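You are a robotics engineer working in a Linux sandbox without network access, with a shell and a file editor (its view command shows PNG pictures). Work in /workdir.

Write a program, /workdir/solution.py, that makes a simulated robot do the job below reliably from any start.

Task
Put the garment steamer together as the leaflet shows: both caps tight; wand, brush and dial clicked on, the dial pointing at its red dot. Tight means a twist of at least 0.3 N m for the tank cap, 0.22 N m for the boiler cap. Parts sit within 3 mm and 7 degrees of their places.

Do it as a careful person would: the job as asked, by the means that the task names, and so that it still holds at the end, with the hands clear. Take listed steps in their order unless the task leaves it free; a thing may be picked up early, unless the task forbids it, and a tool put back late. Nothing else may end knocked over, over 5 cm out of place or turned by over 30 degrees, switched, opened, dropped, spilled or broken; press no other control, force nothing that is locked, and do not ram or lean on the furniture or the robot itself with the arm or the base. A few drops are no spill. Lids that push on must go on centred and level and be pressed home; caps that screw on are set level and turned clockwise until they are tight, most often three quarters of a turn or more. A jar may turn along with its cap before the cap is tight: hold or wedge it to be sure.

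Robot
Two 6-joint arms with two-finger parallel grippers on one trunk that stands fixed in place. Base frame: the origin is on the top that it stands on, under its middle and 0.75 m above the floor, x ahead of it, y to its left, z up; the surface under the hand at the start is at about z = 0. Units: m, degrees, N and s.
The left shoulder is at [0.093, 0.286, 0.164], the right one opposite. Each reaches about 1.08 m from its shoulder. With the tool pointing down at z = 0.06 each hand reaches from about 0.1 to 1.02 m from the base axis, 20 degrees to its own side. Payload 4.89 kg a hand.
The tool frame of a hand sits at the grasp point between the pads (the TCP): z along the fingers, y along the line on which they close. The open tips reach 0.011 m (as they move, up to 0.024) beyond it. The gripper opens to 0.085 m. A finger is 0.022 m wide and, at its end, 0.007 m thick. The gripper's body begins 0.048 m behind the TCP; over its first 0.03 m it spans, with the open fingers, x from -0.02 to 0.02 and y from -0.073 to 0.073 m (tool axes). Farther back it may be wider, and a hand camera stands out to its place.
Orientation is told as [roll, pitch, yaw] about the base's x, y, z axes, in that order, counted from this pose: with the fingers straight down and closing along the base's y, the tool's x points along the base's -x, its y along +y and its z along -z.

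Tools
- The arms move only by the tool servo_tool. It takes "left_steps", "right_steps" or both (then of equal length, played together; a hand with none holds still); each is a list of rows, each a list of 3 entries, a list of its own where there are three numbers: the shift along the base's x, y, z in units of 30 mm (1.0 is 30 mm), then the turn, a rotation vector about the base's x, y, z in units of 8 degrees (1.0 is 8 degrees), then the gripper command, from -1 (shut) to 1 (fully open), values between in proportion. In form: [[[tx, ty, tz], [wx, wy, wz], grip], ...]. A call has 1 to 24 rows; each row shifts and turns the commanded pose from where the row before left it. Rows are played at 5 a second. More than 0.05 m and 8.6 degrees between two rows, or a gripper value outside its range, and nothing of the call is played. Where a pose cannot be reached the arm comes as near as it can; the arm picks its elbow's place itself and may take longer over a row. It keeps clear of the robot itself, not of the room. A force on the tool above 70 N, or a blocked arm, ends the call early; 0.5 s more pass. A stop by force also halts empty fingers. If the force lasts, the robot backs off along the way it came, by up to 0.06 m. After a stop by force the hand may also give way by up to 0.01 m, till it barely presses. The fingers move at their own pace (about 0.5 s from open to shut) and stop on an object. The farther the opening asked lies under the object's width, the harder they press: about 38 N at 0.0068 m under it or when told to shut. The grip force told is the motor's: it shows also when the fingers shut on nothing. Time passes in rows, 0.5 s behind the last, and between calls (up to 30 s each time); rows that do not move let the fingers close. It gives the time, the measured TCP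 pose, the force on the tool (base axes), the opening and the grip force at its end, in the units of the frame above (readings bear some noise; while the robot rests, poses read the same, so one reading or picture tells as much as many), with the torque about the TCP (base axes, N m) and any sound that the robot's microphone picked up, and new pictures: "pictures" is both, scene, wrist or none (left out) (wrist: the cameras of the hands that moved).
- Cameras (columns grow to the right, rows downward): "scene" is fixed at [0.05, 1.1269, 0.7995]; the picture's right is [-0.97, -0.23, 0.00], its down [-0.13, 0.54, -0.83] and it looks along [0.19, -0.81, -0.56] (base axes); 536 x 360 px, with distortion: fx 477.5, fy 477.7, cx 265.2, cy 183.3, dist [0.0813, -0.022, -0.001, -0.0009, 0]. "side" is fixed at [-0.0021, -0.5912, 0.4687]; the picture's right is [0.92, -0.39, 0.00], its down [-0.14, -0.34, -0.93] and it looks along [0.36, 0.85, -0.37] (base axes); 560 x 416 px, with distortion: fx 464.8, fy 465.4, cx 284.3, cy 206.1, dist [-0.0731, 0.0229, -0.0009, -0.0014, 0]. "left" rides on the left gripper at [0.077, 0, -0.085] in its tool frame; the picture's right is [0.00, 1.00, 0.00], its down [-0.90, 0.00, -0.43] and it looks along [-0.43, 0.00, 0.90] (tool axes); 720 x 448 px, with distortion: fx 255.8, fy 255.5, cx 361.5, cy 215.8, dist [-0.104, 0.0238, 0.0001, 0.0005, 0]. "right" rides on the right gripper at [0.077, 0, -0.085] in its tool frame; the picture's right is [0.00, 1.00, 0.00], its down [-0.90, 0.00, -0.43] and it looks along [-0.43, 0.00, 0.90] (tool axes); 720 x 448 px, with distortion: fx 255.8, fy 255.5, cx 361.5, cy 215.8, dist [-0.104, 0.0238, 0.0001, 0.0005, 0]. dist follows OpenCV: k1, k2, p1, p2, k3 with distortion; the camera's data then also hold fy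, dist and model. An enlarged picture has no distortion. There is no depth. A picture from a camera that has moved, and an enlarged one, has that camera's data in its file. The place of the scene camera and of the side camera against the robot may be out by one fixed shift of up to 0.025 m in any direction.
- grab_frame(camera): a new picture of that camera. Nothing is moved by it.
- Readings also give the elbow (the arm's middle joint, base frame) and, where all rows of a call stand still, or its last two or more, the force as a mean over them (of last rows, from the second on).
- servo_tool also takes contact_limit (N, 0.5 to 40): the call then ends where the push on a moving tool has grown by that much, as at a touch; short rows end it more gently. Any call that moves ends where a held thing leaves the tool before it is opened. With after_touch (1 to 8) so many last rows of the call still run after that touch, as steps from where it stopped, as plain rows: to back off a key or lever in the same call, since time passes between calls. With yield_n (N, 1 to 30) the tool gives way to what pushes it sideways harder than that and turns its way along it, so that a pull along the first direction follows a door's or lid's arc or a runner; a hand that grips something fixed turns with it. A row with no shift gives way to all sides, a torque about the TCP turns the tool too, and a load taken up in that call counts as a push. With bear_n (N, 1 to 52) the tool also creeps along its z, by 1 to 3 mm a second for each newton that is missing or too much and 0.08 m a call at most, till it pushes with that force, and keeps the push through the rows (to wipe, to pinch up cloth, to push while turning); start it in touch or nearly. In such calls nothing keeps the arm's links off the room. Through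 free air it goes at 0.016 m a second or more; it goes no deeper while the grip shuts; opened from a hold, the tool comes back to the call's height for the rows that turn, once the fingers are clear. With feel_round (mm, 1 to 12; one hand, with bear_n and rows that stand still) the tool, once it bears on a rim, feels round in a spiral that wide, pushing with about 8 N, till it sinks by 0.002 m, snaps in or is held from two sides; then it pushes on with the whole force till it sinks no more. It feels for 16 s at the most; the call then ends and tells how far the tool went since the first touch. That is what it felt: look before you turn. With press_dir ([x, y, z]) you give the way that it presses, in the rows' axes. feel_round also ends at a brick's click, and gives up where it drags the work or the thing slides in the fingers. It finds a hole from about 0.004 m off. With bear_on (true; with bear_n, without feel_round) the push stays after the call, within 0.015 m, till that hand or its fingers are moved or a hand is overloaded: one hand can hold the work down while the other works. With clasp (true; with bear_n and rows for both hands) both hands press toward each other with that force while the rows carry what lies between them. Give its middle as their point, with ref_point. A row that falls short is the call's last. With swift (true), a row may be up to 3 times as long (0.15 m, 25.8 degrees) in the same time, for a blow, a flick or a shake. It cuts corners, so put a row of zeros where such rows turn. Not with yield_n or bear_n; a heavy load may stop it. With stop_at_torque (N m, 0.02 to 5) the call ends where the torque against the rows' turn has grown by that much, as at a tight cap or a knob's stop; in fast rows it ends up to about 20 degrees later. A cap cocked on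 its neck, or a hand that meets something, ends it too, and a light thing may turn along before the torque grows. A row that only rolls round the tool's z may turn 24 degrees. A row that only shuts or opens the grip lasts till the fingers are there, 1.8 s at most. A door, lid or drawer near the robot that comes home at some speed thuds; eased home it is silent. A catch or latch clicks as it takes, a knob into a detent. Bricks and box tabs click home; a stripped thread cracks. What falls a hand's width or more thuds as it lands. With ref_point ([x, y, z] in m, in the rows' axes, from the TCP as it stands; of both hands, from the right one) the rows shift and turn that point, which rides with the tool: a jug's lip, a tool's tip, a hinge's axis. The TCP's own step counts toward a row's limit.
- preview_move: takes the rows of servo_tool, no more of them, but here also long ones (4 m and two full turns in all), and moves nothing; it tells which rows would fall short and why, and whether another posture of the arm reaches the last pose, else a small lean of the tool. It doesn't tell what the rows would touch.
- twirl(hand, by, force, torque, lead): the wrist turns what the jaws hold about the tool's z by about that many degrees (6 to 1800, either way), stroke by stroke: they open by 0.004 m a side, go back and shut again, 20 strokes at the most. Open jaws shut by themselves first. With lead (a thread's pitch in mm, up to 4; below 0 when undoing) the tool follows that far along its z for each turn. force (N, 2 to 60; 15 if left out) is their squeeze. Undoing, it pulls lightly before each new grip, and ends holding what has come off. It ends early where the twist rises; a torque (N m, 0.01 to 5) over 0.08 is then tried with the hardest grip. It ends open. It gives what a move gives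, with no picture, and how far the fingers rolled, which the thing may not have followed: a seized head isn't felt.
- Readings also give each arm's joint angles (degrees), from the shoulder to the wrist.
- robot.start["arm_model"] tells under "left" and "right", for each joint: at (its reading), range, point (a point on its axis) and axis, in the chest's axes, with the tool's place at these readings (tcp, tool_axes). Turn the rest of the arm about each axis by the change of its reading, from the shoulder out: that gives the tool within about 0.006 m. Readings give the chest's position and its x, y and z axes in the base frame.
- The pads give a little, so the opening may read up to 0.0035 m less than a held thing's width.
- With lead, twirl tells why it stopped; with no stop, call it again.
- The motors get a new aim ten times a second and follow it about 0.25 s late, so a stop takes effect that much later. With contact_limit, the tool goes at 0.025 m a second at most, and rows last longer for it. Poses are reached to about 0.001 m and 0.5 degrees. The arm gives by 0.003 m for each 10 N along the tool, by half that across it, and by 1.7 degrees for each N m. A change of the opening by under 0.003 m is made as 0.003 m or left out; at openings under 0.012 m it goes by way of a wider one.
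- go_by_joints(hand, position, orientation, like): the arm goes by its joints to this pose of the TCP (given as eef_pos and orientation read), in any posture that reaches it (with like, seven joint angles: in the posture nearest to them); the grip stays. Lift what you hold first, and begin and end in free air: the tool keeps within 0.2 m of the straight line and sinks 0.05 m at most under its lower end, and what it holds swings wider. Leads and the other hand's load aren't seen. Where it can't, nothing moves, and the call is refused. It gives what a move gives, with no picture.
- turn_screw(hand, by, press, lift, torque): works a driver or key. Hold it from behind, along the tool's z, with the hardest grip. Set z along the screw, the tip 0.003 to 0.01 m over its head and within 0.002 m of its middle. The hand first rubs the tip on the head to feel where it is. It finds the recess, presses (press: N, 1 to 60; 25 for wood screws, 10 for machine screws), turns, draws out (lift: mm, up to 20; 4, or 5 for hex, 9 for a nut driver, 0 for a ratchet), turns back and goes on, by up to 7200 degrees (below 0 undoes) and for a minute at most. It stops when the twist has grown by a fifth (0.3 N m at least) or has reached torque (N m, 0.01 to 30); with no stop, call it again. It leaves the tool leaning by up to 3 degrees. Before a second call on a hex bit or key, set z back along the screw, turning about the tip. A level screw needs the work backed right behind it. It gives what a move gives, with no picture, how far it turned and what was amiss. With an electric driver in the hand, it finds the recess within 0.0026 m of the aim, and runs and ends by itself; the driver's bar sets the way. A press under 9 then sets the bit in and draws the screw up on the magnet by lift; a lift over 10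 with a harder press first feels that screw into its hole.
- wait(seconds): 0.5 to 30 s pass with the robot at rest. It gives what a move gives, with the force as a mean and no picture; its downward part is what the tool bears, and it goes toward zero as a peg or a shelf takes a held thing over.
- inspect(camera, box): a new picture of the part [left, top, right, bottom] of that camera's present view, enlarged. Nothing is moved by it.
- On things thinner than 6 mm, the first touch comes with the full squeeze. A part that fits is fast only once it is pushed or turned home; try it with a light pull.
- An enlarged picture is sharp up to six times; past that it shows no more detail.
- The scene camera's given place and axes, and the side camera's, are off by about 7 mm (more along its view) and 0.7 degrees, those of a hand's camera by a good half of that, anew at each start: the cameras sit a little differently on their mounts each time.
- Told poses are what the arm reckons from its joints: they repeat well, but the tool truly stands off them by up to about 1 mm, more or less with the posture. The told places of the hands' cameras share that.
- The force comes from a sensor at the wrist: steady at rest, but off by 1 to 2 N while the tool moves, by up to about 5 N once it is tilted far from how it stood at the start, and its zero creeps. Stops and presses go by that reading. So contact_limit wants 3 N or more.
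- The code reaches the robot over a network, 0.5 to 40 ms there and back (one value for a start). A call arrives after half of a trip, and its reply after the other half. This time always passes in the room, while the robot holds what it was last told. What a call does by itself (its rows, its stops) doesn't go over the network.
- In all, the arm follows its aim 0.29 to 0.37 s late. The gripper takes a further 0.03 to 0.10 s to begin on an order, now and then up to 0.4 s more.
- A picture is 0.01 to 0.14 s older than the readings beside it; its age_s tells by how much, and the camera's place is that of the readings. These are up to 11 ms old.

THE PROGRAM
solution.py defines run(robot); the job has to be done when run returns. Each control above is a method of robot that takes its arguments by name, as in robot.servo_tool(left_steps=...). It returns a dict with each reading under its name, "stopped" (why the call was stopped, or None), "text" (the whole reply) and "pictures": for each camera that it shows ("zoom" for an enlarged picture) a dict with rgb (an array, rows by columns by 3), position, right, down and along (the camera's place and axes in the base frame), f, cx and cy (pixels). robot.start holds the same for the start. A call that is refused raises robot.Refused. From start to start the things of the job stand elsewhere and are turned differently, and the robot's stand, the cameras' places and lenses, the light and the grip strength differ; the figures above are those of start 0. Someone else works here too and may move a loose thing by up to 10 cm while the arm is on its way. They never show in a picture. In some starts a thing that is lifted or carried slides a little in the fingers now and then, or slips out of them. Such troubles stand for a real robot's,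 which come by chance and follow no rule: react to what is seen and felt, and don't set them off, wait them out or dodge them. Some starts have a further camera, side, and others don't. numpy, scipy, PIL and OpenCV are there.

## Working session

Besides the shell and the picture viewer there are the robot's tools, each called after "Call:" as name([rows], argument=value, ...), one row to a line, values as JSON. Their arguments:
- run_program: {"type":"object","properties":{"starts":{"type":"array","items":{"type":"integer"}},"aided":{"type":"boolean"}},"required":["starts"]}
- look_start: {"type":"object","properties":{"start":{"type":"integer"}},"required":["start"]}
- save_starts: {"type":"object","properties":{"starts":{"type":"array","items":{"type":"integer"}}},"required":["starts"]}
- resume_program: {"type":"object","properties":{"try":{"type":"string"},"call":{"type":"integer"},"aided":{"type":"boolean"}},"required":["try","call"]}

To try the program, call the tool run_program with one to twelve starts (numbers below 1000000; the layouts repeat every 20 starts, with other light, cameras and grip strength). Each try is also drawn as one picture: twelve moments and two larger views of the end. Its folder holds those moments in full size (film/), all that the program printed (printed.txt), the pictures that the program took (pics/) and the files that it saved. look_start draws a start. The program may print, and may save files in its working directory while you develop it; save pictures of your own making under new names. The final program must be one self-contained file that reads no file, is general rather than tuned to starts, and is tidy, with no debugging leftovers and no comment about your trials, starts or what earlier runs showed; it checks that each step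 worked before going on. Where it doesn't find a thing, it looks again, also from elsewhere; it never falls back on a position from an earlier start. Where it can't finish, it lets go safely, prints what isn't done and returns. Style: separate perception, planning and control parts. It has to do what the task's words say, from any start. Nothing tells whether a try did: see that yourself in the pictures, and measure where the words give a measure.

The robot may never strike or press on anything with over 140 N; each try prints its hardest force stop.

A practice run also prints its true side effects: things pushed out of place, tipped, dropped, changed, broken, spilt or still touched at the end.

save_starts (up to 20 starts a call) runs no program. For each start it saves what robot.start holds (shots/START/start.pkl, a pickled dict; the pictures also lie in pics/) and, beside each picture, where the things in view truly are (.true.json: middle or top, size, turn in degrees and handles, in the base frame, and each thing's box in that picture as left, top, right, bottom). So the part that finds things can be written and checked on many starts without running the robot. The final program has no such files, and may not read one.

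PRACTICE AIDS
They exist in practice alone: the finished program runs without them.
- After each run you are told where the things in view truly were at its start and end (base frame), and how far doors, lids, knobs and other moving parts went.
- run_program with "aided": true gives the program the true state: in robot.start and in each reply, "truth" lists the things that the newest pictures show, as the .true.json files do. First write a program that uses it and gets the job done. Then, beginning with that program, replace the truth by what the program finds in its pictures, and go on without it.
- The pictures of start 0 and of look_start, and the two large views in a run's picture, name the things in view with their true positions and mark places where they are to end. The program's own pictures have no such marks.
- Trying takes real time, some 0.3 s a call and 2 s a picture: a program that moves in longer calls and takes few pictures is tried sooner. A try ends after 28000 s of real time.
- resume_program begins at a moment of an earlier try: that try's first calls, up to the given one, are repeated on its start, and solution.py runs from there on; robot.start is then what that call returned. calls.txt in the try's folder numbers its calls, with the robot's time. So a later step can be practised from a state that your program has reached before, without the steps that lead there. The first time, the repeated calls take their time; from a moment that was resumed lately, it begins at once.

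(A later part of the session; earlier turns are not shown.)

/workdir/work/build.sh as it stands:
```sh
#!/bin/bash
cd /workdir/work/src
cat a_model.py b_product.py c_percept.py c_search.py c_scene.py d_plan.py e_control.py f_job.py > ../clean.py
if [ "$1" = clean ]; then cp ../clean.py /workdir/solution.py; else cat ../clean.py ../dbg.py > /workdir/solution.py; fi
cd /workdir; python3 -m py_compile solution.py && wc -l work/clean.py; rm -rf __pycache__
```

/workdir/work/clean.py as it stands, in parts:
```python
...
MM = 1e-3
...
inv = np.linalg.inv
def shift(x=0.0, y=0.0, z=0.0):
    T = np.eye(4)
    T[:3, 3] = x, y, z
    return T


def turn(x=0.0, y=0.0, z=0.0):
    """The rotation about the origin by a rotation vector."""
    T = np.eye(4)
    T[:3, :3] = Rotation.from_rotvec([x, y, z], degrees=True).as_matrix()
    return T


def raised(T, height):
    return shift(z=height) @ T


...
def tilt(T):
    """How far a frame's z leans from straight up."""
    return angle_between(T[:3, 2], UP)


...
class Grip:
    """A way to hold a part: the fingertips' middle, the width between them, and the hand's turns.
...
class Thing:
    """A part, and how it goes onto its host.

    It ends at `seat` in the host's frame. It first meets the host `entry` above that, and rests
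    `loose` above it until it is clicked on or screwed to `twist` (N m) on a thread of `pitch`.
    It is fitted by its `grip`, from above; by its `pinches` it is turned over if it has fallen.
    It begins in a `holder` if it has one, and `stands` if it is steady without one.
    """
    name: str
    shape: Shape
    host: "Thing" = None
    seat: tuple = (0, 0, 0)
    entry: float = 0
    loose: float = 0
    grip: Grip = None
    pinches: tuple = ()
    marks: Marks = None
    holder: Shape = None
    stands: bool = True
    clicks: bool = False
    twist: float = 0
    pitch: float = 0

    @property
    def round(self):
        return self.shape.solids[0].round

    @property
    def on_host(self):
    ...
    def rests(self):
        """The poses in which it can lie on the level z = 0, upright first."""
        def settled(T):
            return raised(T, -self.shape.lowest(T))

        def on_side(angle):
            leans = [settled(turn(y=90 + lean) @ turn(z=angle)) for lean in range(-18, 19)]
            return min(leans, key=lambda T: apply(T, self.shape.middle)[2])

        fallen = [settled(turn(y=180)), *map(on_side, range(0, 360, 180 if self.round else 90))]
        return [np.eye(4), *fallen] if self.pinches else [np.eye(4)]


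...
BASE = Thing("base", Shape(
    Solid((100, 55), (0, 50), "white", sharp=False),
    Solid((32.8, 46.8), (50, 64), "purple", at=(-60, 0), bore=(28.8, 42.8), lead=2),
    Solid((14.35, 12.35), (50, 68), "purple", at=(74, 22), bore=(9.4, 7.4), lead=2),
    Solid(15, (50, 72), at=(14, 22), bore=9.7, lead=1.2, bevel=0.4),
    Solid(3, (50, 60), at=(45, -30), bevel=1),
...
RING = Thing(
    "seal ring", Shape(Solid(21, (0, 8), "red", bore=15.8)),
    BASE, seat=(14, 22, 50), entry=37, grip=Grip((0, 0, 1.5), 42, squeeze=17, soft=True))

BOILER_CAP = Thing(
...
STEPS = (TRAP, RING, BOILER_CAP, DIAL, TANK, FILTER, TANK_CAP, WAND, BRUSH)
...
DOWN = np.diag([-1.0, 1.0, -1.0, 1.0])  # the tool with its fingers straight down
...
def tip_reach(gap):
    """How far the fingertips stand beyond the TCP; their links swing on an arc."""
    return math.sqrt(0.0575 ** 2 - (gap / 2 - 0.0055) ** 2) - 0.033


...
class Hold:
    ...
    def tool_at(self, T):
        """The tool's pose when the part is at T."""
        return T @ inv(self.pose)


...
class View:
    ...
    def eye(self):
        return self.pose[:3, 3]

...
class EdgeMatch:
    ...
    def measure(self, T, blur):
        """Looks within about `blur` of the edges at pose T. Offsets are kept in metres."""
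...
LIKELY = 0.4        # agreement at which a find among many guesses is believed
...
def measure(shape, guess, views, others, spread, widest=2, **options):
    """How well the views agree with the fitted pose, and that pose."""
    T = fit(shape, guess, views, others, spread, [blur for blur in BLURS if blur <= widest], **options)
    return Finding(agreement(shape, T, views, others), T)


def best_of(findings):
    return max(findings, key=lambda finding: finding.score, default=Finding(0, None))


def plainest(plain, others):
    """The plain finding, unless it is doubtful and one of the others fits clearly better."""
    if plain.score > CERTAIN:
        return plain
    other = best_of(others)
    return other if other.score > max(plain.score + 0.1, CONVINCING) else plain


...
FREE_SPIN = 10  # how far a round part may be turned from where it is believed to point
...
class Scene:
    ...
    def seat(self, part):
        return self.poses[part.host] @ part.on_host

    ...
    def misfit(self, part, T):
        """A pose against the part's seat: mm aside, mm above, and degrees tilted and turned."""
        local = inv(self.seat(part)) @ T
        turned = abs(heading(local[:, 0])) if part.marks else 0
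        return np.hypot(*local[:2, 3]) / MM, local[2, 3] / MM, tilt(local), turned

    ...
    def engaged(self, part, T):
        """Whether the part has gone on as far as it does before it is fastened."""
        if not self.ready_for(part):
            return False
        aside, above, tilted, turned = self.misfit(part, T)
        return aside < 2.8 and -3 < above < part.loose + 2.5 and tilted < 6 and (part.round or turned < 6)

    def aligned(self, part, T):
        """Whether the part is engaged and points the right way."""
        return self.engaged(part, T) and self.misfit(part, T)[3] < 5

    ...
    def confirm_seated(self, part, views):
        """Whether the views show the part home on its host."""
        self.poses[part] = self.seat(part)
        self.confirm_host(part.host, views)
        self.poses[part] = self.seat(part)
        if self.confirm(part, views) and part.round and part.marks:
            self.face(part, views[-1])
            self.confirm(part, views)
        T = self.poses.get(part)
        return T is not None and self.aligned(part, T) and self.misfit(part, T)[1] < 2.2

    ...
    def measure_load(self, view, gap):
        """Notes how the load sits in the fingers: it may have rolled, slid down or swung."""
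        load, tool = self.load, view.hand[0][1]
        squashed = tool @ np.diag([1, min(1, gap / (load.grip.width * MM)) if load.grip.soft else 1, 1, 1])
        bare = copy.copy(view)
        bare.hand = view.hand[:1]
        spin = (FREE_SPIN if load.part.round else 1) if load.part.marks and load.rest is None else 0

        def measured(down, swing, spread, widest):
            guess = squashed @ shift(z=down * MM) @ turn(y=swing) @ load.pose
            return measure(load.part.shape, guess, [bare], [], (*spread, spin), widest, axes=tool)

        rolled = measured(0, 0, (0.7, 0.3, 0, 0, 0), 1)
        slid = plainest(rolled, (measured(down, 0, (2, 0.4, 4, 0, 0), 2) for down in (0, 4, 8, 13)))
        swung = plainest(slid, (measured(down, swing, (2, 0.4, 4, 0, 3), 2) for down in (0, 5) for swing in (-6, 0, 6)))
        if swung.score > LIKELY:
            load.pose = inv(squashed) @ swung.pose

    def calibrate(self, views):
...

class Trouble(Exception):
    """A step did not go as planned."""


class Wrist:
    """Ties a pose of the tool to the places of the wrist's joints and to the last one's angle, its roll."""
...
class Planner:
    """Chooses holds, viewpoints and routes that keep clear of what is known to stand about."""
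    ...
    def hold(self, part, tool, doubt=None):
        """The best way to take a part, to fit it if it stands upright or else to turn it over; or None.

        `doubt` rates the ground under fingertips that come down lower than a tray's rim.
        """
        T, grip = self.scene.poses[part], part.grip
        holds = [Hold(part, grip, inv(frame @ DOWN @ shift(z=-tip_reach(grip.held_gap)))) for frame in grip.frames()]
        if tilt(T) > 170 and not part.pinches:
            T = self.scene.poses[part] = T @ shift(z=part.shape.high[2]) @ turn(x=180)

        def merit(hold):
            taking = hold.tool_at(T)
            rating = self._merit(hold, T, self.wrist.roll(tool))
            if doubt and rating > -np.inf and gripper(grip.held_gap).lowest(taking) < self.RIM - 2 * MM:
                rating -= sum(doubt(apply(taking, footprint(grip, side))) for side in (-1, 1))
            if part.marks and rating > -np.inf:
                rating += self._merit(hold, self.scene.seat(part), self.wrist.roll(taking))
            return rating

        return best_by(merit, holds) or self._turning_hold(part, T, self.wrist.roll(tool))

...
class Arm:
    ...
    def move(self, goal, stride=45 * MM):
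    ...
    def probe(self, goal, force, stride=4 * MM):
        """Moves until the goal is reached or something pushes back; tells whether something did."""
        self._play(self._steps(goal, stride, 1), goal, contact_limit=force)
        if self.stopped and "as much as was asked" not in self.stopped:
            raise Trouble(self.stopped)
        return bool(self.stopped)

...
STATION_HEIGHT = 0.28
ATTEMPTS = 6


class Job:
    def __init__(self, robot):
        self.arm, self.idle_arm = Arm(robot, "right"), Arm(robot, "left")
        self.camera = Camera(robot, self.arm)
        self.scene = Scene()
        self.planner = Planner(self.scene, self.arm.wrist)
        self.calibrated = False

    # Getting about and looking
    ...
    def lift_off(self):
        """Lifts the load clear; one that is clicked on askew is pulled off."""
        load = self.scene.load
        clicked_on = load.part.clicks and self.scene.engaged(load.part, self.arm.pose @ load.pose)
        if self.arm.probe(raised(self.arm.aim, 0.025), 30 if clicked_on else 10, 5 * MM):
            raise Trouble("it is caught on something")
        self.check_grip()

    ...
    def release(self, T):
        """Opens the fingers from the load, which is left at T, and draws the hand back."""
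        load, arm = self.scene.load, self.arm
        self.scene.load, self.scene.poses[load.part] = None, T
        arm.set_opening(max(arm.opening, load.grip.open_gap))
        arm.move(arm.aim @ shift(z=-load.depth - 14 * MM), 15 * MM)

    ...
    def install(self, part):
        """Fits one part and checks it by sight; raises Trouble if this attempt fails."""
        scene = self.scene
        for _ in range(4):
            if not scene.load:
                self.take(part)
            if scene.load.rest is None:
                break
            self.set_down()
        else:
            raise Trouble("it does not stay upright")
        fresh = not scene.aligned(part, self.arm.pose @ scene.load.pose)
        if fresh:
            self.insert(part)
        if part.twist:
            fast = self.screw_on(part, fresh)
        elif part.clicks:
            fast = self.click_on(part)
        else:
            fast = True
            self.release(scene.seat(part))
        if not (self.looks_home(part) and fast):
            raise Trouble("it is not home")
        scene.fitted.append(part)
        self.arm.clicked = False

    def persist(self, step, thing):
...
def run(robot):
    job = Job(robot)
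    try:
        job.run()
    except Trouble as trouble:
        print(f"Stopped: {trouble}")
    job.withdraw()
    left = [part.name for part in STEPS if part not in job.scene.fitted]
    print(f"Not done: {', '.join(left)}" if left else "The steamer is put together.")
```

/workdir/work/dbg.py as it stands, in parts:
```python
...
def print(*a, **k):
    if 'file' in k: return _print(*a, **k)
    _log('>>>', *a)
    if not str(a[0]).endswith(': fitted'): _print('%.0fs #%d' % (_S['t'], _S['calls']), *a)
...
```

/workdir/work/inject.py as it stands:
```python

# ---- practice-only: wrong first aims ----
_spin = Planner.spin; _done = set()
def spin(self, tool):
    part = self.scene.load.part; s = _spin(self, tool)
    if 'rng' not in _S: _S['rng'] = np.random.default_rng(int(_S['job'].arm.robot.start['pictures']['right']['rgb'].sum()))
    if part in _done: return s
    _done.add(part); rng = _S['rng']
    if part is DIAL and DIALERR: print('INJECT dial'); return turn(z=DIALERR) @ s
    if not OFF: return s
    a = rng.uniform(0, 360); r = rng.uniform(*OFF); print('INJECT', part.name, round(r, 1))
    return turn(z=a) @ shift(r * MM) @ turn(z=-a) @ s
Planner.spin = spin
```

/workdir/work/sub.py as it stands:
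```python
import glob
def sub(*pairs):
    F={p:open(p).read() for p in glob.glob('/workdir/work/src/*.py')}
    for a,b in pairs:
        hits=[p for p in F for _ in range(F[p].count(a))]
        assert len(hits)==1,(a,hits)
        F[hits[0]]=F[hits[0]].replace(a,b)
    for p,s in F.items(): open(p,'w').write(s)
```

```bash
cd /workdir/work; python3 - <<'E'
from sub import sub
sub(
# ring can be pinched when it hangs tilted
("""    It begins in a `holder` if it has one, and `stands` if it is steady without one.
""","""    It begins in a `holder` if it has one, `stands` if it is steady without one, and is `reversible`
    if it goes on either way up.
"""),
("""    stands: bool = True
""","""    stands: bool = True
    reversible: bool = False
"""),
("""        fallen = [settled(turn(y=180)), *map(on_side, range(0, 360, 180 if self.round else 90))]
        return [np.eye(4), *fallen] if self.pinches else [np.eye(4)]
""","""        if self.reversible:
            return [np.eye(4)]
        return [np.eye(4), settled(turn(y=180)), *map(on_side, range(0, 360, 180 if self.round else 90))]
"""),
("""    BASE, seat=(14, 22, 50), entry=37, grip=Grip((0, 0, 1.5), 42, squeeze=17, soft=True))
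""","""    BASE, seat=(14, 22, 50), entry=37, grip=Grip((0, 0, 1.5), 42, squeeze=17, soft=True),
    pinches=[Grip((0, 0, 4), 42, squeeze=17, soft=True)], reversible=True)
"""),
("if tilt(T) > 170 and not part.pinches:","if part.reversible and tilt(T) > 90:"),
# wider search for a swung load
("""        def measured(down, swing, spread, widest):
            guess = squashed @ shift(z=down * MM) @ turn(y=swing) @ load.pose
            return measure(load.part.shape, guess, [bare], [], (*spread, spin), widest, axes=tool)

        rolled = measured(0, 0, (0.7, 0.3, 0, 0, 0), 1)
        slid = plainest(rolled, (measured(down, 0, (2, 0.4, 4, 0, 0), 2) for down in (0, 4, 8, 13)))
        swung = plainest(slid, (measured(down, swing, (2, 0.4, 4, 0, 3), 2) for down in (0, 5) for swing in (-6, 0, 6)))
        if swung.score > LIKELY:
            load.pose = inv(squashed) @ swung.pose
""","""        pinch = shift(z=tip_reach(load.grip.held_gap) - load.depth / 2)

        def measured(downs, swings, spread, widest=2):
            for down, swing in itertools.product(downs, swings):
                guess = squashed @ pinch @ shift(z=down * MM) @ turn(y=swing) @ inv(pinch) @ load.pose
                yield measure(load.part.shape, guess, [bare], [], (*spread, spin), widest, axes=tool)

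        best = best_of(measured([0], [0], (0.7, 0.3, 0, 0, 0), 1))
        best = plainest(best, measured((0, 4, 8, 13), [0], (2, 0.4, 4, 0, 0)))
        best = plainest(best, measured((0, 5), (-6, 0, 6), (2, 0.4, 4, 0, 3)))
        if best.score < LIKELY + 0.1:
            best = plainest(best, measured([0], (-45, -30, -15, 15, 30, 45), (2, 0.4, 4, 0, 6), 3))
        if best.score > LIKELY:
            load.pose = inv(squashed) @ best.pose
"""),
("""        spin = (FREE_SPIN if load.part.round else 1) if load.part.marks and load.rest is None else 0

        pinch""","""        spin = (FREE_SPIN if load.part.round else 1) if load.part.marks and load.rest is None else 0
        pinch"""),
# no pulling off
('''        """Lifts the load clear; one that is clicked on askew is pulled off."""
        load = self.scene.load
        clicked_on = load.part.clicks and self.scene.engaged(load.part, self.arm.pose @ load.pose)
        if self.arm.probe(raised(self.arm.aim, 0.025), 30 if clicked_on else 10, 5 * MM):
            raise Trouble("it is caught on something")
''','''        """Lifts the load clear; one that is caught is let down again and left."""
        arm, start = self.arm, self.arm.aim
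        if arm.probe(raised(start, 0.025), 8, 5 * MM):
            arm.move(start, 5 * MM)
            self.release(arm.pose @ self.scene.load.pose)
            raise Trouble("it is caught on something")
'''),
("return T is not None and self.aligned(part, T) and self.misfit(part, T)[1] < 2.2","return T is not None and self.engaged(part, T) and self.misfit(part, T)[1] < 2.2"),
("""        scene.fitted.append(part)
        self.arm.clicked = False
""","""        if scene.misfit(part, scene.poses[part])[3] > ANGLE_TOLERANCE:
            self.askew.append(part)  # Pulling it off again would lift the whole steamer.
        scene.fitted.append(part)
        self.arm.clicked = False
"""),
("""        self.calibrated = False
""","""        self.calibrated, self.askew = False, []
"""),
("""ATTEMPTS = 6
""","""ATTEMPTS = 6
ANGLE_TOLERANCE = 7
"""),
("""    left = [part.name for part in STEPS if part not in job.scene.fitted]
""","""    left = [part.name for part in STEPS if part not in job.scene.fitted] + [f"{part.name} (askew)" for part in job.askew]
"""),
# stuck ring: no use in trying again and again
('''class Trouble(Exception):
    """A step did not go as planned."""
''','''class Trouble(Exception):
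    """A step did not go as planned."""
'''),
)
E
./build.sh; cat > t21.py <<'E'
from t5 import *
S,V=load('../runs/036_start112/c019.pkl')
st=pickle.load(open('/workdir/shots/12/start.pkl','rb'))
W=Wrist(st,'right');P=Planner(S,W);S.origins[RING]=shift(.224,-.112,.004)
T0=S.poses[RING]
for a in range(0,360,45):
    T=S.poses[RING]=S.seat(RING)@turn(z=a)@inv(S.seat(RING))@T0
    t=time.time();h=P.hold(RING,shift(.3,0,.2)@DOWN)
    print(a,h and (round(180-tilt(h.tool_at(T))),h.rest is None,round(h.depth/MM)),round(time.time()-t,1))
E
python3 t21.py; grep -h "lift\|contact_limit': 10" ../runs/034_start107/log.txt | cut -c1-140 | head -14
```

```text
1677 work/clean.py
0 (17, False, 6) 0.1
45 (35, True, 6) 0.2
90 (35, True, 6) 0.1
135 (35, True, 6) 0.1
180 (35, True, 6) 0.1
225 (35, True, 6) 0.1
270 (35, True, 6) 0.1
315 (17, False, 6) 0.1
  70.1 #37     . servo 6 {'contact_limit': 10} [245.1, 276.8, 98.9] [-0.2, 0.0, -150.0] F [0.4, -0.3, -1.3] Tz -0.03 gap 14.0 36.4 
 102.0 #64     . servo 6 {'contact_limit': 10} [223.3, -127.5, 53.9] [0.2, 0.1, -165.1] F [-0.6, -0.4, -0.5] Tz -0.03 gap 22.9 6.6 
 134.3 #88     . servo 6 {'contact_limit': 10} [295.1, -128.1, 67.3] [-0.1, 0.1, 149.3] F [-0.1, -0.1, -1.4] Tz -0.02 gap 42.1 44.0 
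 239.8 #114     . servo 6 {'contact_limit': 10} [210.7, 231.7, 59.0] [0.0, -0.2, 9.8] F [0.3, -0.5, -0.7] Tz -0.01 gap 29.9 44.1 
 248.9 #123     . servo 3 {'contact_limit': 10} [176.9, 84.8, 92.6] [-0.1, -0.1, -28.8] F [-0.5, -0.1, -0.3] Tz -0.01 gap 29.9 43.5 
 250.8 #124     . servo 6 {'contact_limit': 10} [176.9, 84.7, 81.8] [-0.1, -0.1, -28.8] F [0.1, 0.6, 1.7] Tz 0.0 gap 29.9 43.6 stopped in ro
 269.6 #141     . servo 6 {'contact_limit': 10} [415.1, 249.7, 98.9] [0.0, 0.0, -0.1] F [-0.2, 0.2, -1.0] Tz -0.02 gap 55.9 43.8 
 296.1 #164     . servo 6 {'contact_limit': 10} [330.3, 275.1, 113.5] [0.2, 0.1, -75.3] F [-0.2, -0.3, -0.8] Tz -0.03 gap 14.0 34.2 
 327.3 #189     . servo 6 {'contact_limit': 10} [284.9, 228.9, 61.9] [-0.1, -0.1, -93.3] F [0.2, -0.4, -1.6] Tz -0.03 gap 46.0 44.0 
 428.9 #225     . servo 6 {'contact_limit': 10} [431.1, -128.4, 163.2] [0.2, 0.2, 89.4] F [-0.3, -0.5, -1.4] Tz -0.03 gap 32.0 43.5 
 440.3 #235     . servo 3 {'contact_limit': 10} [146.9, 41.0, 205.5] [-0.2, 0.7, -3.1] F [0.3, 0.3, -1.3] Tz -0.01 gap 32.0 43.6 
 442.9 #236     . servo 9 {'contact_limit': 10} [147.3, 40.9, 185.4] [-0.4, 0.5, -3.1] F [0.0, -0.5, 0.4] Tz -0.01 gap 32.0 43.8 stopped in 
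 460.6 #250     . servo 6 {'contact_limit': 10} [362.3, -127.6, 57.8] [0.2, 0.4, 89.3] F [0.2, 0.4, -0.7] Tz -0.03 gap 48.1 43.7 
 475.8 #259     . servo 3 {'contact_limit': 10} [147.1, 44.5, 216.6] [0.3, 0.3, -3.4] F [-0.1, 0.1, -0.8] Tz 0.0 gap 48.1 43.9 
```

```bash
cd /workdir/work; python3 - <<'E'
from sub import sub
sub(("if arm.probe(raised(start, 0.025), 8, 5 * MM):","if arm.probe(raised(start, 0.025), 10, 5 * MM):"))
E
./build.sh; cat inject.py >> ../solution.py; echo "DIALERR=12; OFF=(2.5,6)" >> ../solution.py
```

```text
1677 work/clean.py
```

Call:
run_program(starts=[112,113,114,116], aided=true)

```text
start 112: the program ran to its end; ended at 536 s after 273 calls; force stops 0; side effects: none; picture: runs/037_start112/film.png
truly, at the start (base frame, m): steamer base middle [0.271, 0.086, 0.036], turned -101.0 degrees; limescale trap middle [0.245, 0.328, 0.032], turned -90.0 degrees; seal ring middle [0.224, -0.112, 0.008], turned -47.0 degrees; water tank middle [0.415, 0.3, 0.045], turned -90.0 degrees; filter cartridge middle [0.33, 0.326, 0.039], turned -90.0 degrees; boiler cap middle [0.289, -0.1, 0.022], turned -90.0 degrees; steam dial middle [0.211, 0.282, 0.012], turned -140.0 degrees; tank cap middle [0.285, 0.28, 0.02], turned -90.0 degrees; steam wand middle [0.425, -0.1, 0.072], turned -90.0 degrees; fabric brush middle [0.357, -0.1, 0.013], turned -90.0 degrees; steamer leaflet middle [0.687, 0.106, 0.3], turned -91.0 degrees; dust flap middle [0.725, -0.006, 0.132], turned to 0.0 degrees (shut 0.0, open 60.0); front flap middle [0.57, 0.533, 0.295], turned to 0.0 degrees (shut 0.0, open 90.0); front flap middle [0.572, 0.537, 0.211], turned to 0.0 degrees (shut 0.0, open 90.0); front flap middle [0.575, 0.523, 0.379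], turned to 0.0 degrees (shut 0.0, open 90.0); front flap middle [0.578, 0.165, 0.127], turned to 0.0 degrees (shut 0.0, open 90.0)
truly, at the end (base frame, m): steamer base middle [0.27, 0.084, 0.036], turned -108.0 degrees; limescale trap middle [0.286, 0.065, 0.06], turned -107.0 degrees; seal ring middle [0.286, 0.065, 0.054], turned -45.0 degrees; water tank middle [0.288, 0.141, 0.091], turned -107.0 degrees; filter cartridge middle [0.288, 0.14, 0.112], turned -95.0 degrees; boiler cap middle [0.286, 0.064, 0.075], turned 85.0 degrees; steam dial middle [0.227, 0.051, 0.059], turned -96.0 degrees; tank cap middle [0.288, 0.141, 0.137], turned 139.0 degrees; steam wand middle [0.268, 0.007, 0.118], turned -108.0 degrees; fabric brush middle [0.263, 0.008, 0.18], turned -108.0 degrees; wand tray middle [0.325, -0.1, 0.011], turned -90.0 degrees; front flap middle [0.578, 0.165, 0.127], turned to 0.0 degrees (shut 0.0, open 90.0); tank tray middle [0.325, 0.3, 0.012], turned -90.0 degrees; front flap middle [0.571, 0.166, 0.043], turned to 0.0 degrees (shut 0.0, open 90.0); steamer leaflet middle [0.687, 0.106, 0.3], turned -91.0 degrees; bagged grey top middle [0.279, -0.341, 0.033], turned -91.0 degrees
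truly, parts that move: dust flap turns from 0 (shut) to 60 (open) degrees: 0 at the start, 0 to 0 on the way, 0 at the end; front flap turns from 0 (shut) to 90 (open) degrees: 0 at the start, 0 to 0 on the way, 0 at the end; front flap turns from 0 (shut) to 90 (open) degrees: 0 at the start, 0 to 0 on the way, 0 at the end; front flap turns from 0 (shut) to 90 (open) degrees: 0 at the start, 0 to 0 on the way, 0 at the end; front flap turns from 0 (shut) to 90 (open) degrees: 0 at the start, 0 to 0 on the way, 0 at the end; front flap turns from 0 (shut) to 90 (open) degrees: 0 at the start, 0 to 0 on the way, 0 at the end; front flap turns from 0 (shut) to 90 (open) degrees: 0 at the start, 0 to 0 on the way, 0 at the end; front flap turns from 0 (shut) to 90 (open) degrees: 0 at the start, 0 to 0 on the way, 0 at the end
69s #37 INJECT limescale trap 4.9
107s #66 INJECT seal ring 3.5
140s #90 INJECT boiler cap 2.5
256s #118 INJECT dial
289s #145 INJECT water tank 4.3
322s #169 INJECT filter 5.5
369s #196 INJECT tank cap 3.9
484s #231 INJECT wand 2.7
514s #257 INJECT brush 3.4
536s #273 Not done: dial (askew)

start 113: the program ran to its end; ended at 586 s after 299 calls; force stops 0; side effects: none; picture: runs/037_start113/film.png
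truly, at the start (base frame, m): steamer base middle [0.195, 0.083, 0.036], turned 173.0 degrees; limescale trap middle [0.245, 0.328, 0.032], turned -90.0 degrees; seal ring middle [0.217, -0.067, 0.008], turned -87.0 degrees; water tank middle [0.415, 0.3, 0.045], turned -90.0 degrees; filter cartridge middle [0.33, 0.326, 0.039], turned -90.0 degrees; boiler cap middle [0.289, -0.062, 0.022], turned -87.0 degrees; steam dial middle [0.211, 0.282, 0.012], turned -140.0 degrees; tank cap middle [0.285, 0.28, 0.02], turned -90.0 degrees; steam wand middle [0.425, -0.054, 0.072], turned -87.0 degrees; fabric brush middle [0.356, -0.058, 0.013], turned -87.0 degrees; front flap middle [0.57, 0.533, 0.295], turned to 0.0 degrees (shut 0.0, open 90.0); front flap middle [0.572, 0.537, 0.211], turned to 0.0 degrees (shut 0.0, open 90.0); front flap middle [0.575, 0.523, 0.379], turned to 0.0 degrees (shut 0.0, open 90.0); front flap middle [0.578, 0.54, 0.127], turned to 0.0 degrees (shut 0.0, open 90.0); front flap middle [0.569, 0.506, 0.462], turned to 0.0 degrees (shut 0.0, open 90.0); front flap middle [0.579, 0.165, 0.127], turned to 0.0 degrees (shut 0.0, open 90.0)
truly, at the end (base frame, m): steamer base middle [0.192, 0.081, 0.036], turned 171.0 degrees; limescale trap middle [0.176, 0.06, 0.06], turned -74.0 degrees; seal ring middle [0.174, 0.061, 0.054], turned -85.0 degrees; water tank middle [0.252, 0.072, 0.091], turned 172.0 degrees; filter cartridge middle [0.252, 0.073, 0.112], turned -83.0 degrees; boiler cap middle [0.175, 0.061, 0.075], turned -151.0 degrees; steam dial middle [0.153, 0.117, 0.059], turned -177.0 degrees; tank cap middle [0.252, 0.072, 0.137], turned -143.0 degrees; steam wand middle [0.116, 0.071, 0.118], turned 170.0 degrees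; fabric brush middle [0.117, 0.075, 0.18], turned 171.0 degrees; wand tray middle [0.325, -0.06, 0.011], turned -87.0 degrees; tank tray middle [0.325, 0.3, 0.012], turned -90.0 degrees
truly, parts that move: front flap turns from 0 (shut) to 90 (open) degrees: 0 at the start, 0 to 0 on the way, 0 at the end; front flap turns from 0 (shut) to 90 (open) degrees: 0 at the start, 0 to 0 on the way, 0 at the end; front flap turns from 0 (shut) to 90 (open) degrees: 0 at the start, 0 to 0 on the way, 0 at the end; front flap turns from 0 (shut) to 90 (open) degrees: 0 at the start, 0 to 0 on the way, 0 at the end; front flap turns from 0 (shut) to 90 (open) degrees: 0 at the start, 0 to 0 on the way, 0 at the end; front flap turns from 0 (shut) to 90 (open) degrees: 0 at the start, 0 to 0 on the way, 0 at the end; front flap turns from 0 (shut) to 90 (open) degrees: 0 at the start, 0 to 0 on the way, 0 at the end; front flap turns from 0 (shut) to 90 (open) degrees: 0 at the start, 0 to 0 on the way, 0 at the end
68s #37 INJECT limescale trap 3.7
108s #65 INJECT seal ring 2.7
140s #89 INJECT boiler cap 5.5
255s #114 boiler cap: it is not home
294s #137 INJECT dial
324s #164 INJECT water tank 3.2
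356s #188 INJECT filter 4.8
414s #223 INJECT tank cap 5.2
520s #256 INJECT wand 4.6
559s #282 INJECT brush 3.3
586s #299 Not done: dial (askew)

start 114: the program ran to its end; ended at 545 s after 278 calls; force stops 0; side effects: none; picture: runs/037_start114/film.png
truly, at the start (base frame, m): steamer base middle [0.259, 0.1, 0.036], turned 74.0 degrees; limescale trap middle [0.245, 0.328, 0.032], turned -90.0 degrees; seal ring middle [0.227, -0.09, 0.008], turned -89.0 degrees; water tank middle [0.415, 0.3, 0.045], turned -90.0 degrees; filter cartridge middle [0.33, 0.326, 0.039], turned -90.0 degrees; boiler cap middle [0.299, -0.089, 0.022], turned -89.0 degrees; steam dial middle [0.211, 0.282, 0.012], turned -140.0 degrees; tank cap middle [0.285, 0.28, 0.02], turned -90.0 degrees; steam wand middle [0.435, -0.087, 0.072], turned -89.0 degrees; fabric brush middle [0.367, -0.088, 0.013], turned -89.0 degrees; front flap middle [0.57, 0.533, 0.295], turned to 0.0 degrees (shut 0.0, open 90.0); front flap middle [0.575, 0.523, 0.379], turned to 0.0 degrees (shut 0.0, open 90.0); front flap middle [0.572, 0.537, 0.211], turned to 0.0 degrees (shut 0.0, open 90.0); steamer leaflet middle [0.69, 0.108, 0.3], turned -90.0 degrees; front flap middle [0.569, 0.506, 0.462], turned to 0.0 degrees (shut 0.0, open 90.0); front flap middle [0.578, 0.54, 0.127], turned to 0.0 degrees (shut 0.0, open 90.0)
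truly, at the end (base frame, m): steamer base middle [0.259, 0.099, 0.036], turned 71.0 degrees; limescale trap middle [0.244, 0.121, 0.06], turned -72.0 degrees; seal ring middle [0.243, 0.12, 0.054], turned -40.0 degrees; water tank middle [0.24, 0.042, 0.091], turned 72.0 degrees; filter cartridge middle [0.24, 0.043, 0.112], turned -96.0 degrees; boiler cap middle [0.243, 0.12, 0.075], turned -25.0 degrees; steam dial middle [0.302, 0.132, 0.059], turned 84.0 degrees; tank cap middle [0.24, 0.042, 0.137], turned -60.0 degrees; steam wand middle [0.262, 0.177, 0.118], turned 71.0 degrees; fabric brush middle [0.266, 0.175, 0.18], turned 70.0 degrees; tank tray middle [0.325, 0.3, 0.012], turned -90.0 degrees; front flap middle [0.579, 0.165, 0.127], turned to 0.0 degrees (shut 0.0, open 90.0); front flap middle [0.573, 0.166, 0.043], turned to 0.0 degrees (shut 0.0, open 90.0); wand tray middle [0.335, -0.088, 0.011], turned -89.0 degrees; steamer leaflet middle [0.69, 0.108, 0.3], turned -90.0 degrees; bagged navy top middle [0.317, 0.527, 0.032], turned -88.0 degrees
truly, parts that move: front flap turns from 0 (shut) to 90 (open) degrees: 0 at the start, 0 to 0 on the way, 0 at the end; front flap turns from 0 (shut) to 90 (open) degrees: 0 at the start, 0 to 0 on the way, 0 at the end; front flap turns from 0 (shut) to 90 (open) degrees: 0 at the start, 0 to 0 on the way, 0 at the end; front flap turns from 0 (shut) to 90 (open) degrees: 0 at the start, 0 to 0 on the way, 0 at the end; front flap turns from 0 (shut) to 90 (open) degrees: 0 at the start, 0 to 0 on the way, 0 at the end; front flap turns from 0 (shut) to 90 (open) degrees: 0 at the start, 0 to 0 on the way, 0 at the end; front flap turns from 0 (shut) to 90 (open) degrees: 0 at the start, 0 to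 0 on the way, 0 at the end; dust flap turns from 0 (shut) to 60 (open) degrees: 0 at the start, 0 to 0 on the way, 0 at the end
68s #37 INJECT limescale trap 5.8
130s #74 INJECT seal ring 4.9
167s #98 INJECT boiler cap 2.7
279s #125 INJECT dial
309s #152 INJECT water tank 5.5
344s #177 INJECT filter 3.7
377s #202 INJECT tank cap 5.3
472s #231 INJECT wand 3.4
518s #262 INJECT brush 5.3
545s #278 Not done: dial (askew)

start 116: the program ran to its end; ended at 508 s after 268 calls; force stops 0; side effects: none; picture: runs/037_start116/film.png
truly, at the start (base frame, m): steamer base middle [0.234, 0.106, 0.036], turned -76.0 degrees; limescale trap middle [0.245, 0.328, 0.032], turned -90.0 degrees; seal ring middle [0.217, -0.1, 0.008], turned -90.0 degrees; water tank middle [0.415, 0.3, 0.045], turned -90.0 degrees; filter cartridge middle [0.33, 0.326, 0.039], turned -90.0 degrees; boiler cap middle [0.289, -0.1, 0.022], turned -90.0 degrees; steam dial middle [0.211, 0.282, 0.012], turned -140.0 degrees; tank cap middle [0.285, 0.28, 0.02], turned -90.0 degrees; steam wand middle [0.425, -0.1, 0.072], turned -90.0 degrees; fabric brush middle [0.357, -0.1, 0.013], turned -90.0 degrees; front flap middle [0.57, 0.533, 0.295], turned to 0.0 degrees (shut 0.0, open 90.0); front flap middle [0.572, 0.537, 0.211], turned to 0.0 degrees (shut 0.0, open 90.0); front flap middle [0.575, 0.523, 0.379], turned to 0.0 degrees (shut 0.0, open 90.0); front flap middle [0.578, 0.54, 0.127], turned to 0.0 degrees (shut 0.0, open 90.0); front flap middle [0.569, 0.506, 0.462], turned to 0.0 degrees (shut 0.0, open 90.0); mailer box middle [0.718, 0.533, 0.294], turned -90.0 degrees
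truly, at the end (base frame, m): steamer base middle [0.234, 0.104, 0.036], turned -78.0 degrees; limescale trap middle [0.257, 0.094, 0.06], turned -90.0 degrees; seal ring middle [0.258, 0.094, 0.054], turned -118.0 degrees; water tank middle [0.221, 0.162, 0.091], turned -77.0 degrees; filter cartridge middle [0.221, 0.162, 0.112], turned -89.0 degrees; boiler cap middle [0.258, 0.095, 0.075], turned -56.0 degrees; steam dial middle [0.214, 0.054, 0.059], turned -66.0 degrees; tank cap middle [0.221, 0.162, 0.137], turned -132.0 degrees; steam wand middle [0.271, 0.036, 0.118], turned -78.0 degrees; fabric brush middle [0.266, 0.035, 0.18], turned -78.0 degrees; wand tray middle [0.325, -0.1, 0.011], turned -90.0 degrees; front flap middle [0.572, 0.164, 0.127], turned to 0.0 degrees (shut 0.0, open 90.0); tank tray middle [0.325, 0.3, 0.012], turned -90.0 degrees; front flap middle [0.565, 0.166, 0.043], turned to 0.0 degrees (shut 0.0, open 90.0); steamer leaflet middle [0.682, 0.107, 0.3], turned -90.0 degrees
truly, parts that move: front flap turns from 0 (shut) to 90 (open) degrees: 0 at the start, 0 to 0 on the way, 0 at the end; front flap turns from 0 (shut) to 90 (open) degrees: 0 at the start, 0 to 0 on the way, 0 at the end; front flap turns from 0 (shut) to 90 (open) degrees: 0 at the start, 0 to 0 on the way, 0 at the end; front flap turns from 0 (shut) to 90 (open) degrees: 0 at the start, 0 to 0 on the way, 0 at the end; front flap turns from 0 (shut) to 90 (open) degrees: 0 at the start, 0 to 0 on the way, 0 at the end; front flap turns from 0 (shut) to 90 (open) degrees: 0 at the start, 0 to 0 on the way, 0 at the end; front flap turns from 0 (shut) to 90 (open) degrees: 0 at the start, 0 to 0 on the way, 0 at the end; mailer box lid turns from 0 (shut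) to 112 (open) degrees: -0 at the start, -0 to -0 on the way, -0 at the end
68s #37 INJECT limescale trap 3.5
101s #66 INJECT seal ring 4.1
136s #90 INJECT boiler cap 3.8
247s #117 INJECT dial
279s #144 INJECT water tank 5.7
313s #168 INJECT filter 3.1
345s #192 INJECT tank cap 2.9
448s #222 INJECT wand 4.9
490s #253 INJECT brush 4.5
508s #268 Not done: dial (askew)
```

```bash
cd /workdir; sed -n '/INJECT boiler/,/boiler cap: fitted/p' runs/037_start113/log.txt | sed -n '10,42p' | cut -c1-250 | sed 's/stopped in row.*//; s/{.hand.*}//'
```

```text
 147.9 #98 host base True (193.8 83.1 -0.3 yaw 172.5 tilt 0.0) [0.8, 0.83] o23 TRUE [0.194, 0.083, 0.036] yaw 173.0 tilt 0 z [0.0, 0.072]
 150.0 #99     . servo 3 {'contact_limit': 5} [172.3, 58.9, 127.5] [0.2, 0.0, -157.2] F [-0.5, 0.5, -0.8] Tz 0.0 gap 42.0 27.3 
 152.0 #100     . servo 12 {'contact_limit': 5} [172.2, 58.4, 112.9] [0.2, 0.0, -157.2] F [-0.6, 0.6, 0.5] Tz 0.0 gap 42.0 27.7 
 169.2 #101     . servo 2 {'bear_n': 12, 'feel_round': 4, 'press_dir': [0, 0, -1]} [171.5, 61.3, 110.2] [-0.5, 0.5, -158.1] F [-1.3, -2.5, 7.5] Tz -0.03 gap 42.0 27.8 the right tool went since the first touch: [-0.0007, 0.0026, -0.0028]
 171.6 #102     . servo 9 {'contact_limit': 8} [170.9, 61.1, 130.9] [-0.6, 0.3, -158.1] F [-0.5, 0.9, -0.7] Tz -0.02 gap 42.0 27.8 
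 172.5 #104     . servo 1  [172.3, 58.9, 130.7] [-0.1, -0.4, -157.5] F [-1.0, 1.2, -1.4] Tz 0.0 gap 42.0 27.7 
 172.5 #105 load boiler cap 0.61 moved [0.3, -0.0, -0.0] rot [-0.0, -0.0, -0.0] depth 19.6 (172.3 59.4 93.0 yaw 52.5 tilt 0.4) o24 TRUE [0.173, 0.059, 0.11] yaw -33.0 tilt 7 z [0.089, 0.131]
 172.5 #106 host base True (193.9 83.0 0.2 yaw 172.5 tilt 0.0) [0.82, 0.82] o25 TRUE [0.194, 0.083, 0.036] yaw 173.0 tilt 0 z [0.0, 0.072]
 174.9 #107     . servo 3 {'contact_limit': 5} [171.9, 58.1, 124.5] [-0.1, -0.4, -157.5] F [-0.8, 0.2, -0.4] Tz 0.01 gap 42.0 27.5 
 176.9 #108     . servo 12 {'contact_limit': 5} [171.3, 58.9, 110.7] [-0.1, -0.4, -157.5] F [-1.1, 0.6, -1.0] Tz 0.01 gap 42.0 27.7 
 182.8 #109     . servo 2 {'bear_n': 12, 'feel_round': 4, 'press_dir': [0, 0, -1]} [174.8, 61.0, 103.6] [-0.6, 0.0, -157.9] F [-1.1, 0.8, 0.3] Tz 0.0 gap 42.0 27.6 the right tool went since the first touch: [0.0034, 0.0019, -0.0065] | 
 188.3 #110     . servo 24 {'bear_n': 6, 'stop_at_torque': 0.15} [176.7, 62.3, 100.3] [0.1, 0.7, -85.6] F [3.5, 3.3, 3.3] Tz 0.03 gap 41.7 27.7 
 189.1 #111     . servo 1 {'bear_n': 6, 'stop_at_torque': 0.15} [176.6, 62.3, 100.2] [0.1, 0.7, -97.7] F [2.7, 3.0, 6.0] Tz 0.03 gap 41.7 27.6 
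 253.2 #112     . twirl 0  [176.4, 61.5, 97.7] [0.9, 0.3, -88.1] F [-1.1, 0.8, -0.2] Tz 0.0 gap 61.5 0.0 fingers rolled: 890.0 | strokes: 6
 254.6 #113     . servo 4  [176.0, 61.1, 131.4] [0.9, 0.4, -88.1] F [-1.3, 1.2, -0.8] Tz -0.01 gap 61.5 0.1 
 254.6 #114 host base True (193.1 81.7 0.0 yaw 172.3 tilt 0.0) [0.87] o26 TRUE [0.193, 0.082, 0.036] yaw 172.0 tilt 0 z [0.0, 0.072]
 254.6 #114 confirm boiler cap True (176.1 61.7 57.9 yaw 172.2 tilt 0.0) [0.81] o27 TRUE [0.177, 0.062, 0.075] yaw -142.0 tilt 0 z [0.058, 0.093] [0.1, -0.1, 0.0, 0.0]
 254.6 #114 >>> boiler cap: it is not home
 257.7 #115     . servo 9 {'contact_limit': 10} [174.8, 61.2, 171.0] [0.9, 0.4, -88.1] F [-1.0, 1.0, -0.7] Tz -0.02 gap 61.5 0.2 
 260.0 #116     . servo 7  [220.9, 26.9, 171.2] [0.0, -0.1, -37.8] F [-1.9, 1.1, 0.0] Tz 0.01 gap 61.5 0.0 
 260.9 #117     . servo 1  [220.7, 27.1, 147.2] [-0.1, -0.1, -37.9] F [-1.4, 1.0, 0.3] Tz 0.0 gap 61.5 0.1 
 260.9 #118 confirm boiler cap True (175.9 62.0 58.4 yaw 172.2 tilt 0.0) [0.94] o28 TRUE [0.177, 0.062, 0.075] yaw -142.0 tilt 0 z [0.058, 0.093] [0.4, 0.4, 0.0, 0.0]
 262.5 #119     . servo 1  [220.7, 27.1, 147.4] [-0.1, -0.1, -37.9] F [-1.3, 1.0, 0.2] Tz 0.0 gap 52.9 0.1 
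 263.6 #120     . servo 2  [175.1, 62.3, 147.3] [-0.2, -0.1, -37.9] F [-1.0, 0.4, -0.1] Tz 0.0 gap 52.9 0.2 
 264.4 #121     . servo 1  [175.2, 62.3, 127.5] [-0.2, 0.2, -37.9] F [-1.1, 0.9, -0.2] Tz 0.0 gap 52.9 0.1 
 264.4 #122 confirm boiler cap True (175.9 62.0 58.8 yaw 172.2 tilt 0.0) [0.93, 0.81] o29 TRUE [0.177, 0.062, 0.075] yaw -142.0 tilt 0 z [0.058, 0.093] [0.4, 0.7, 0.0, 0.0]
 266.7 #123     . servo 7 {'contact_limit': 6} [175.6, 62.5, 96.4] [-0.2, 0.2, -37.9] F [-1.1, 1.4, -0.3] Tz 0.01 gap 52.9 0.0 
 267.7 #124     . servo 1  [175.5, 62.4, 96.4] [-0.1, 0.2, -37.9] F [-1.0, -0.3, 0.4] Tz 0.01 gap 41.1 27.4 
 279.6 #125     . twirl 0  [174.9, 61.7, 96.6] [-0.1, 0.3, -43.9] F [-1.1, 0.5, -0.2] Tz 0.0 gap 61.2 0.0 fingers rolled: 0.0 | strokes: 2 | stopped: the twist at the wrist rose to 
 281.0 #126     . servo 4  [175.0, 61.6, 130.3] [-0.1, 0.3, -43.9] F [-1.2, 1.0, -0.2] Tz -0.01 gap 61.2 0.1 
 281.0 #127 host base True (191.8 80.7 0.3 yaw 172.4 tilt 0.0) [0.9] o30 TRUE [0.193, 0.08, 0.036] yaw 172.0 tilt 0 z [0.0, 0.072]
 281.0 #127 confirm boiler cap True (175.1 60.5 58.0 yaw 172.4 tilt 0.0) [0.85] o31 TRUE [0.176, 0.06, 0.075] yaw -150.0 tilt 0 z [0.058, 0.093] [0.2, -0.3, 0.0, 0.0]
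 281.0 #127 >>> boiler cap: fitted
```

```bash
cd /workdir; work/build.sh; cp -r work/src work/src_v6
```

```text
1677 work/clean.py
```

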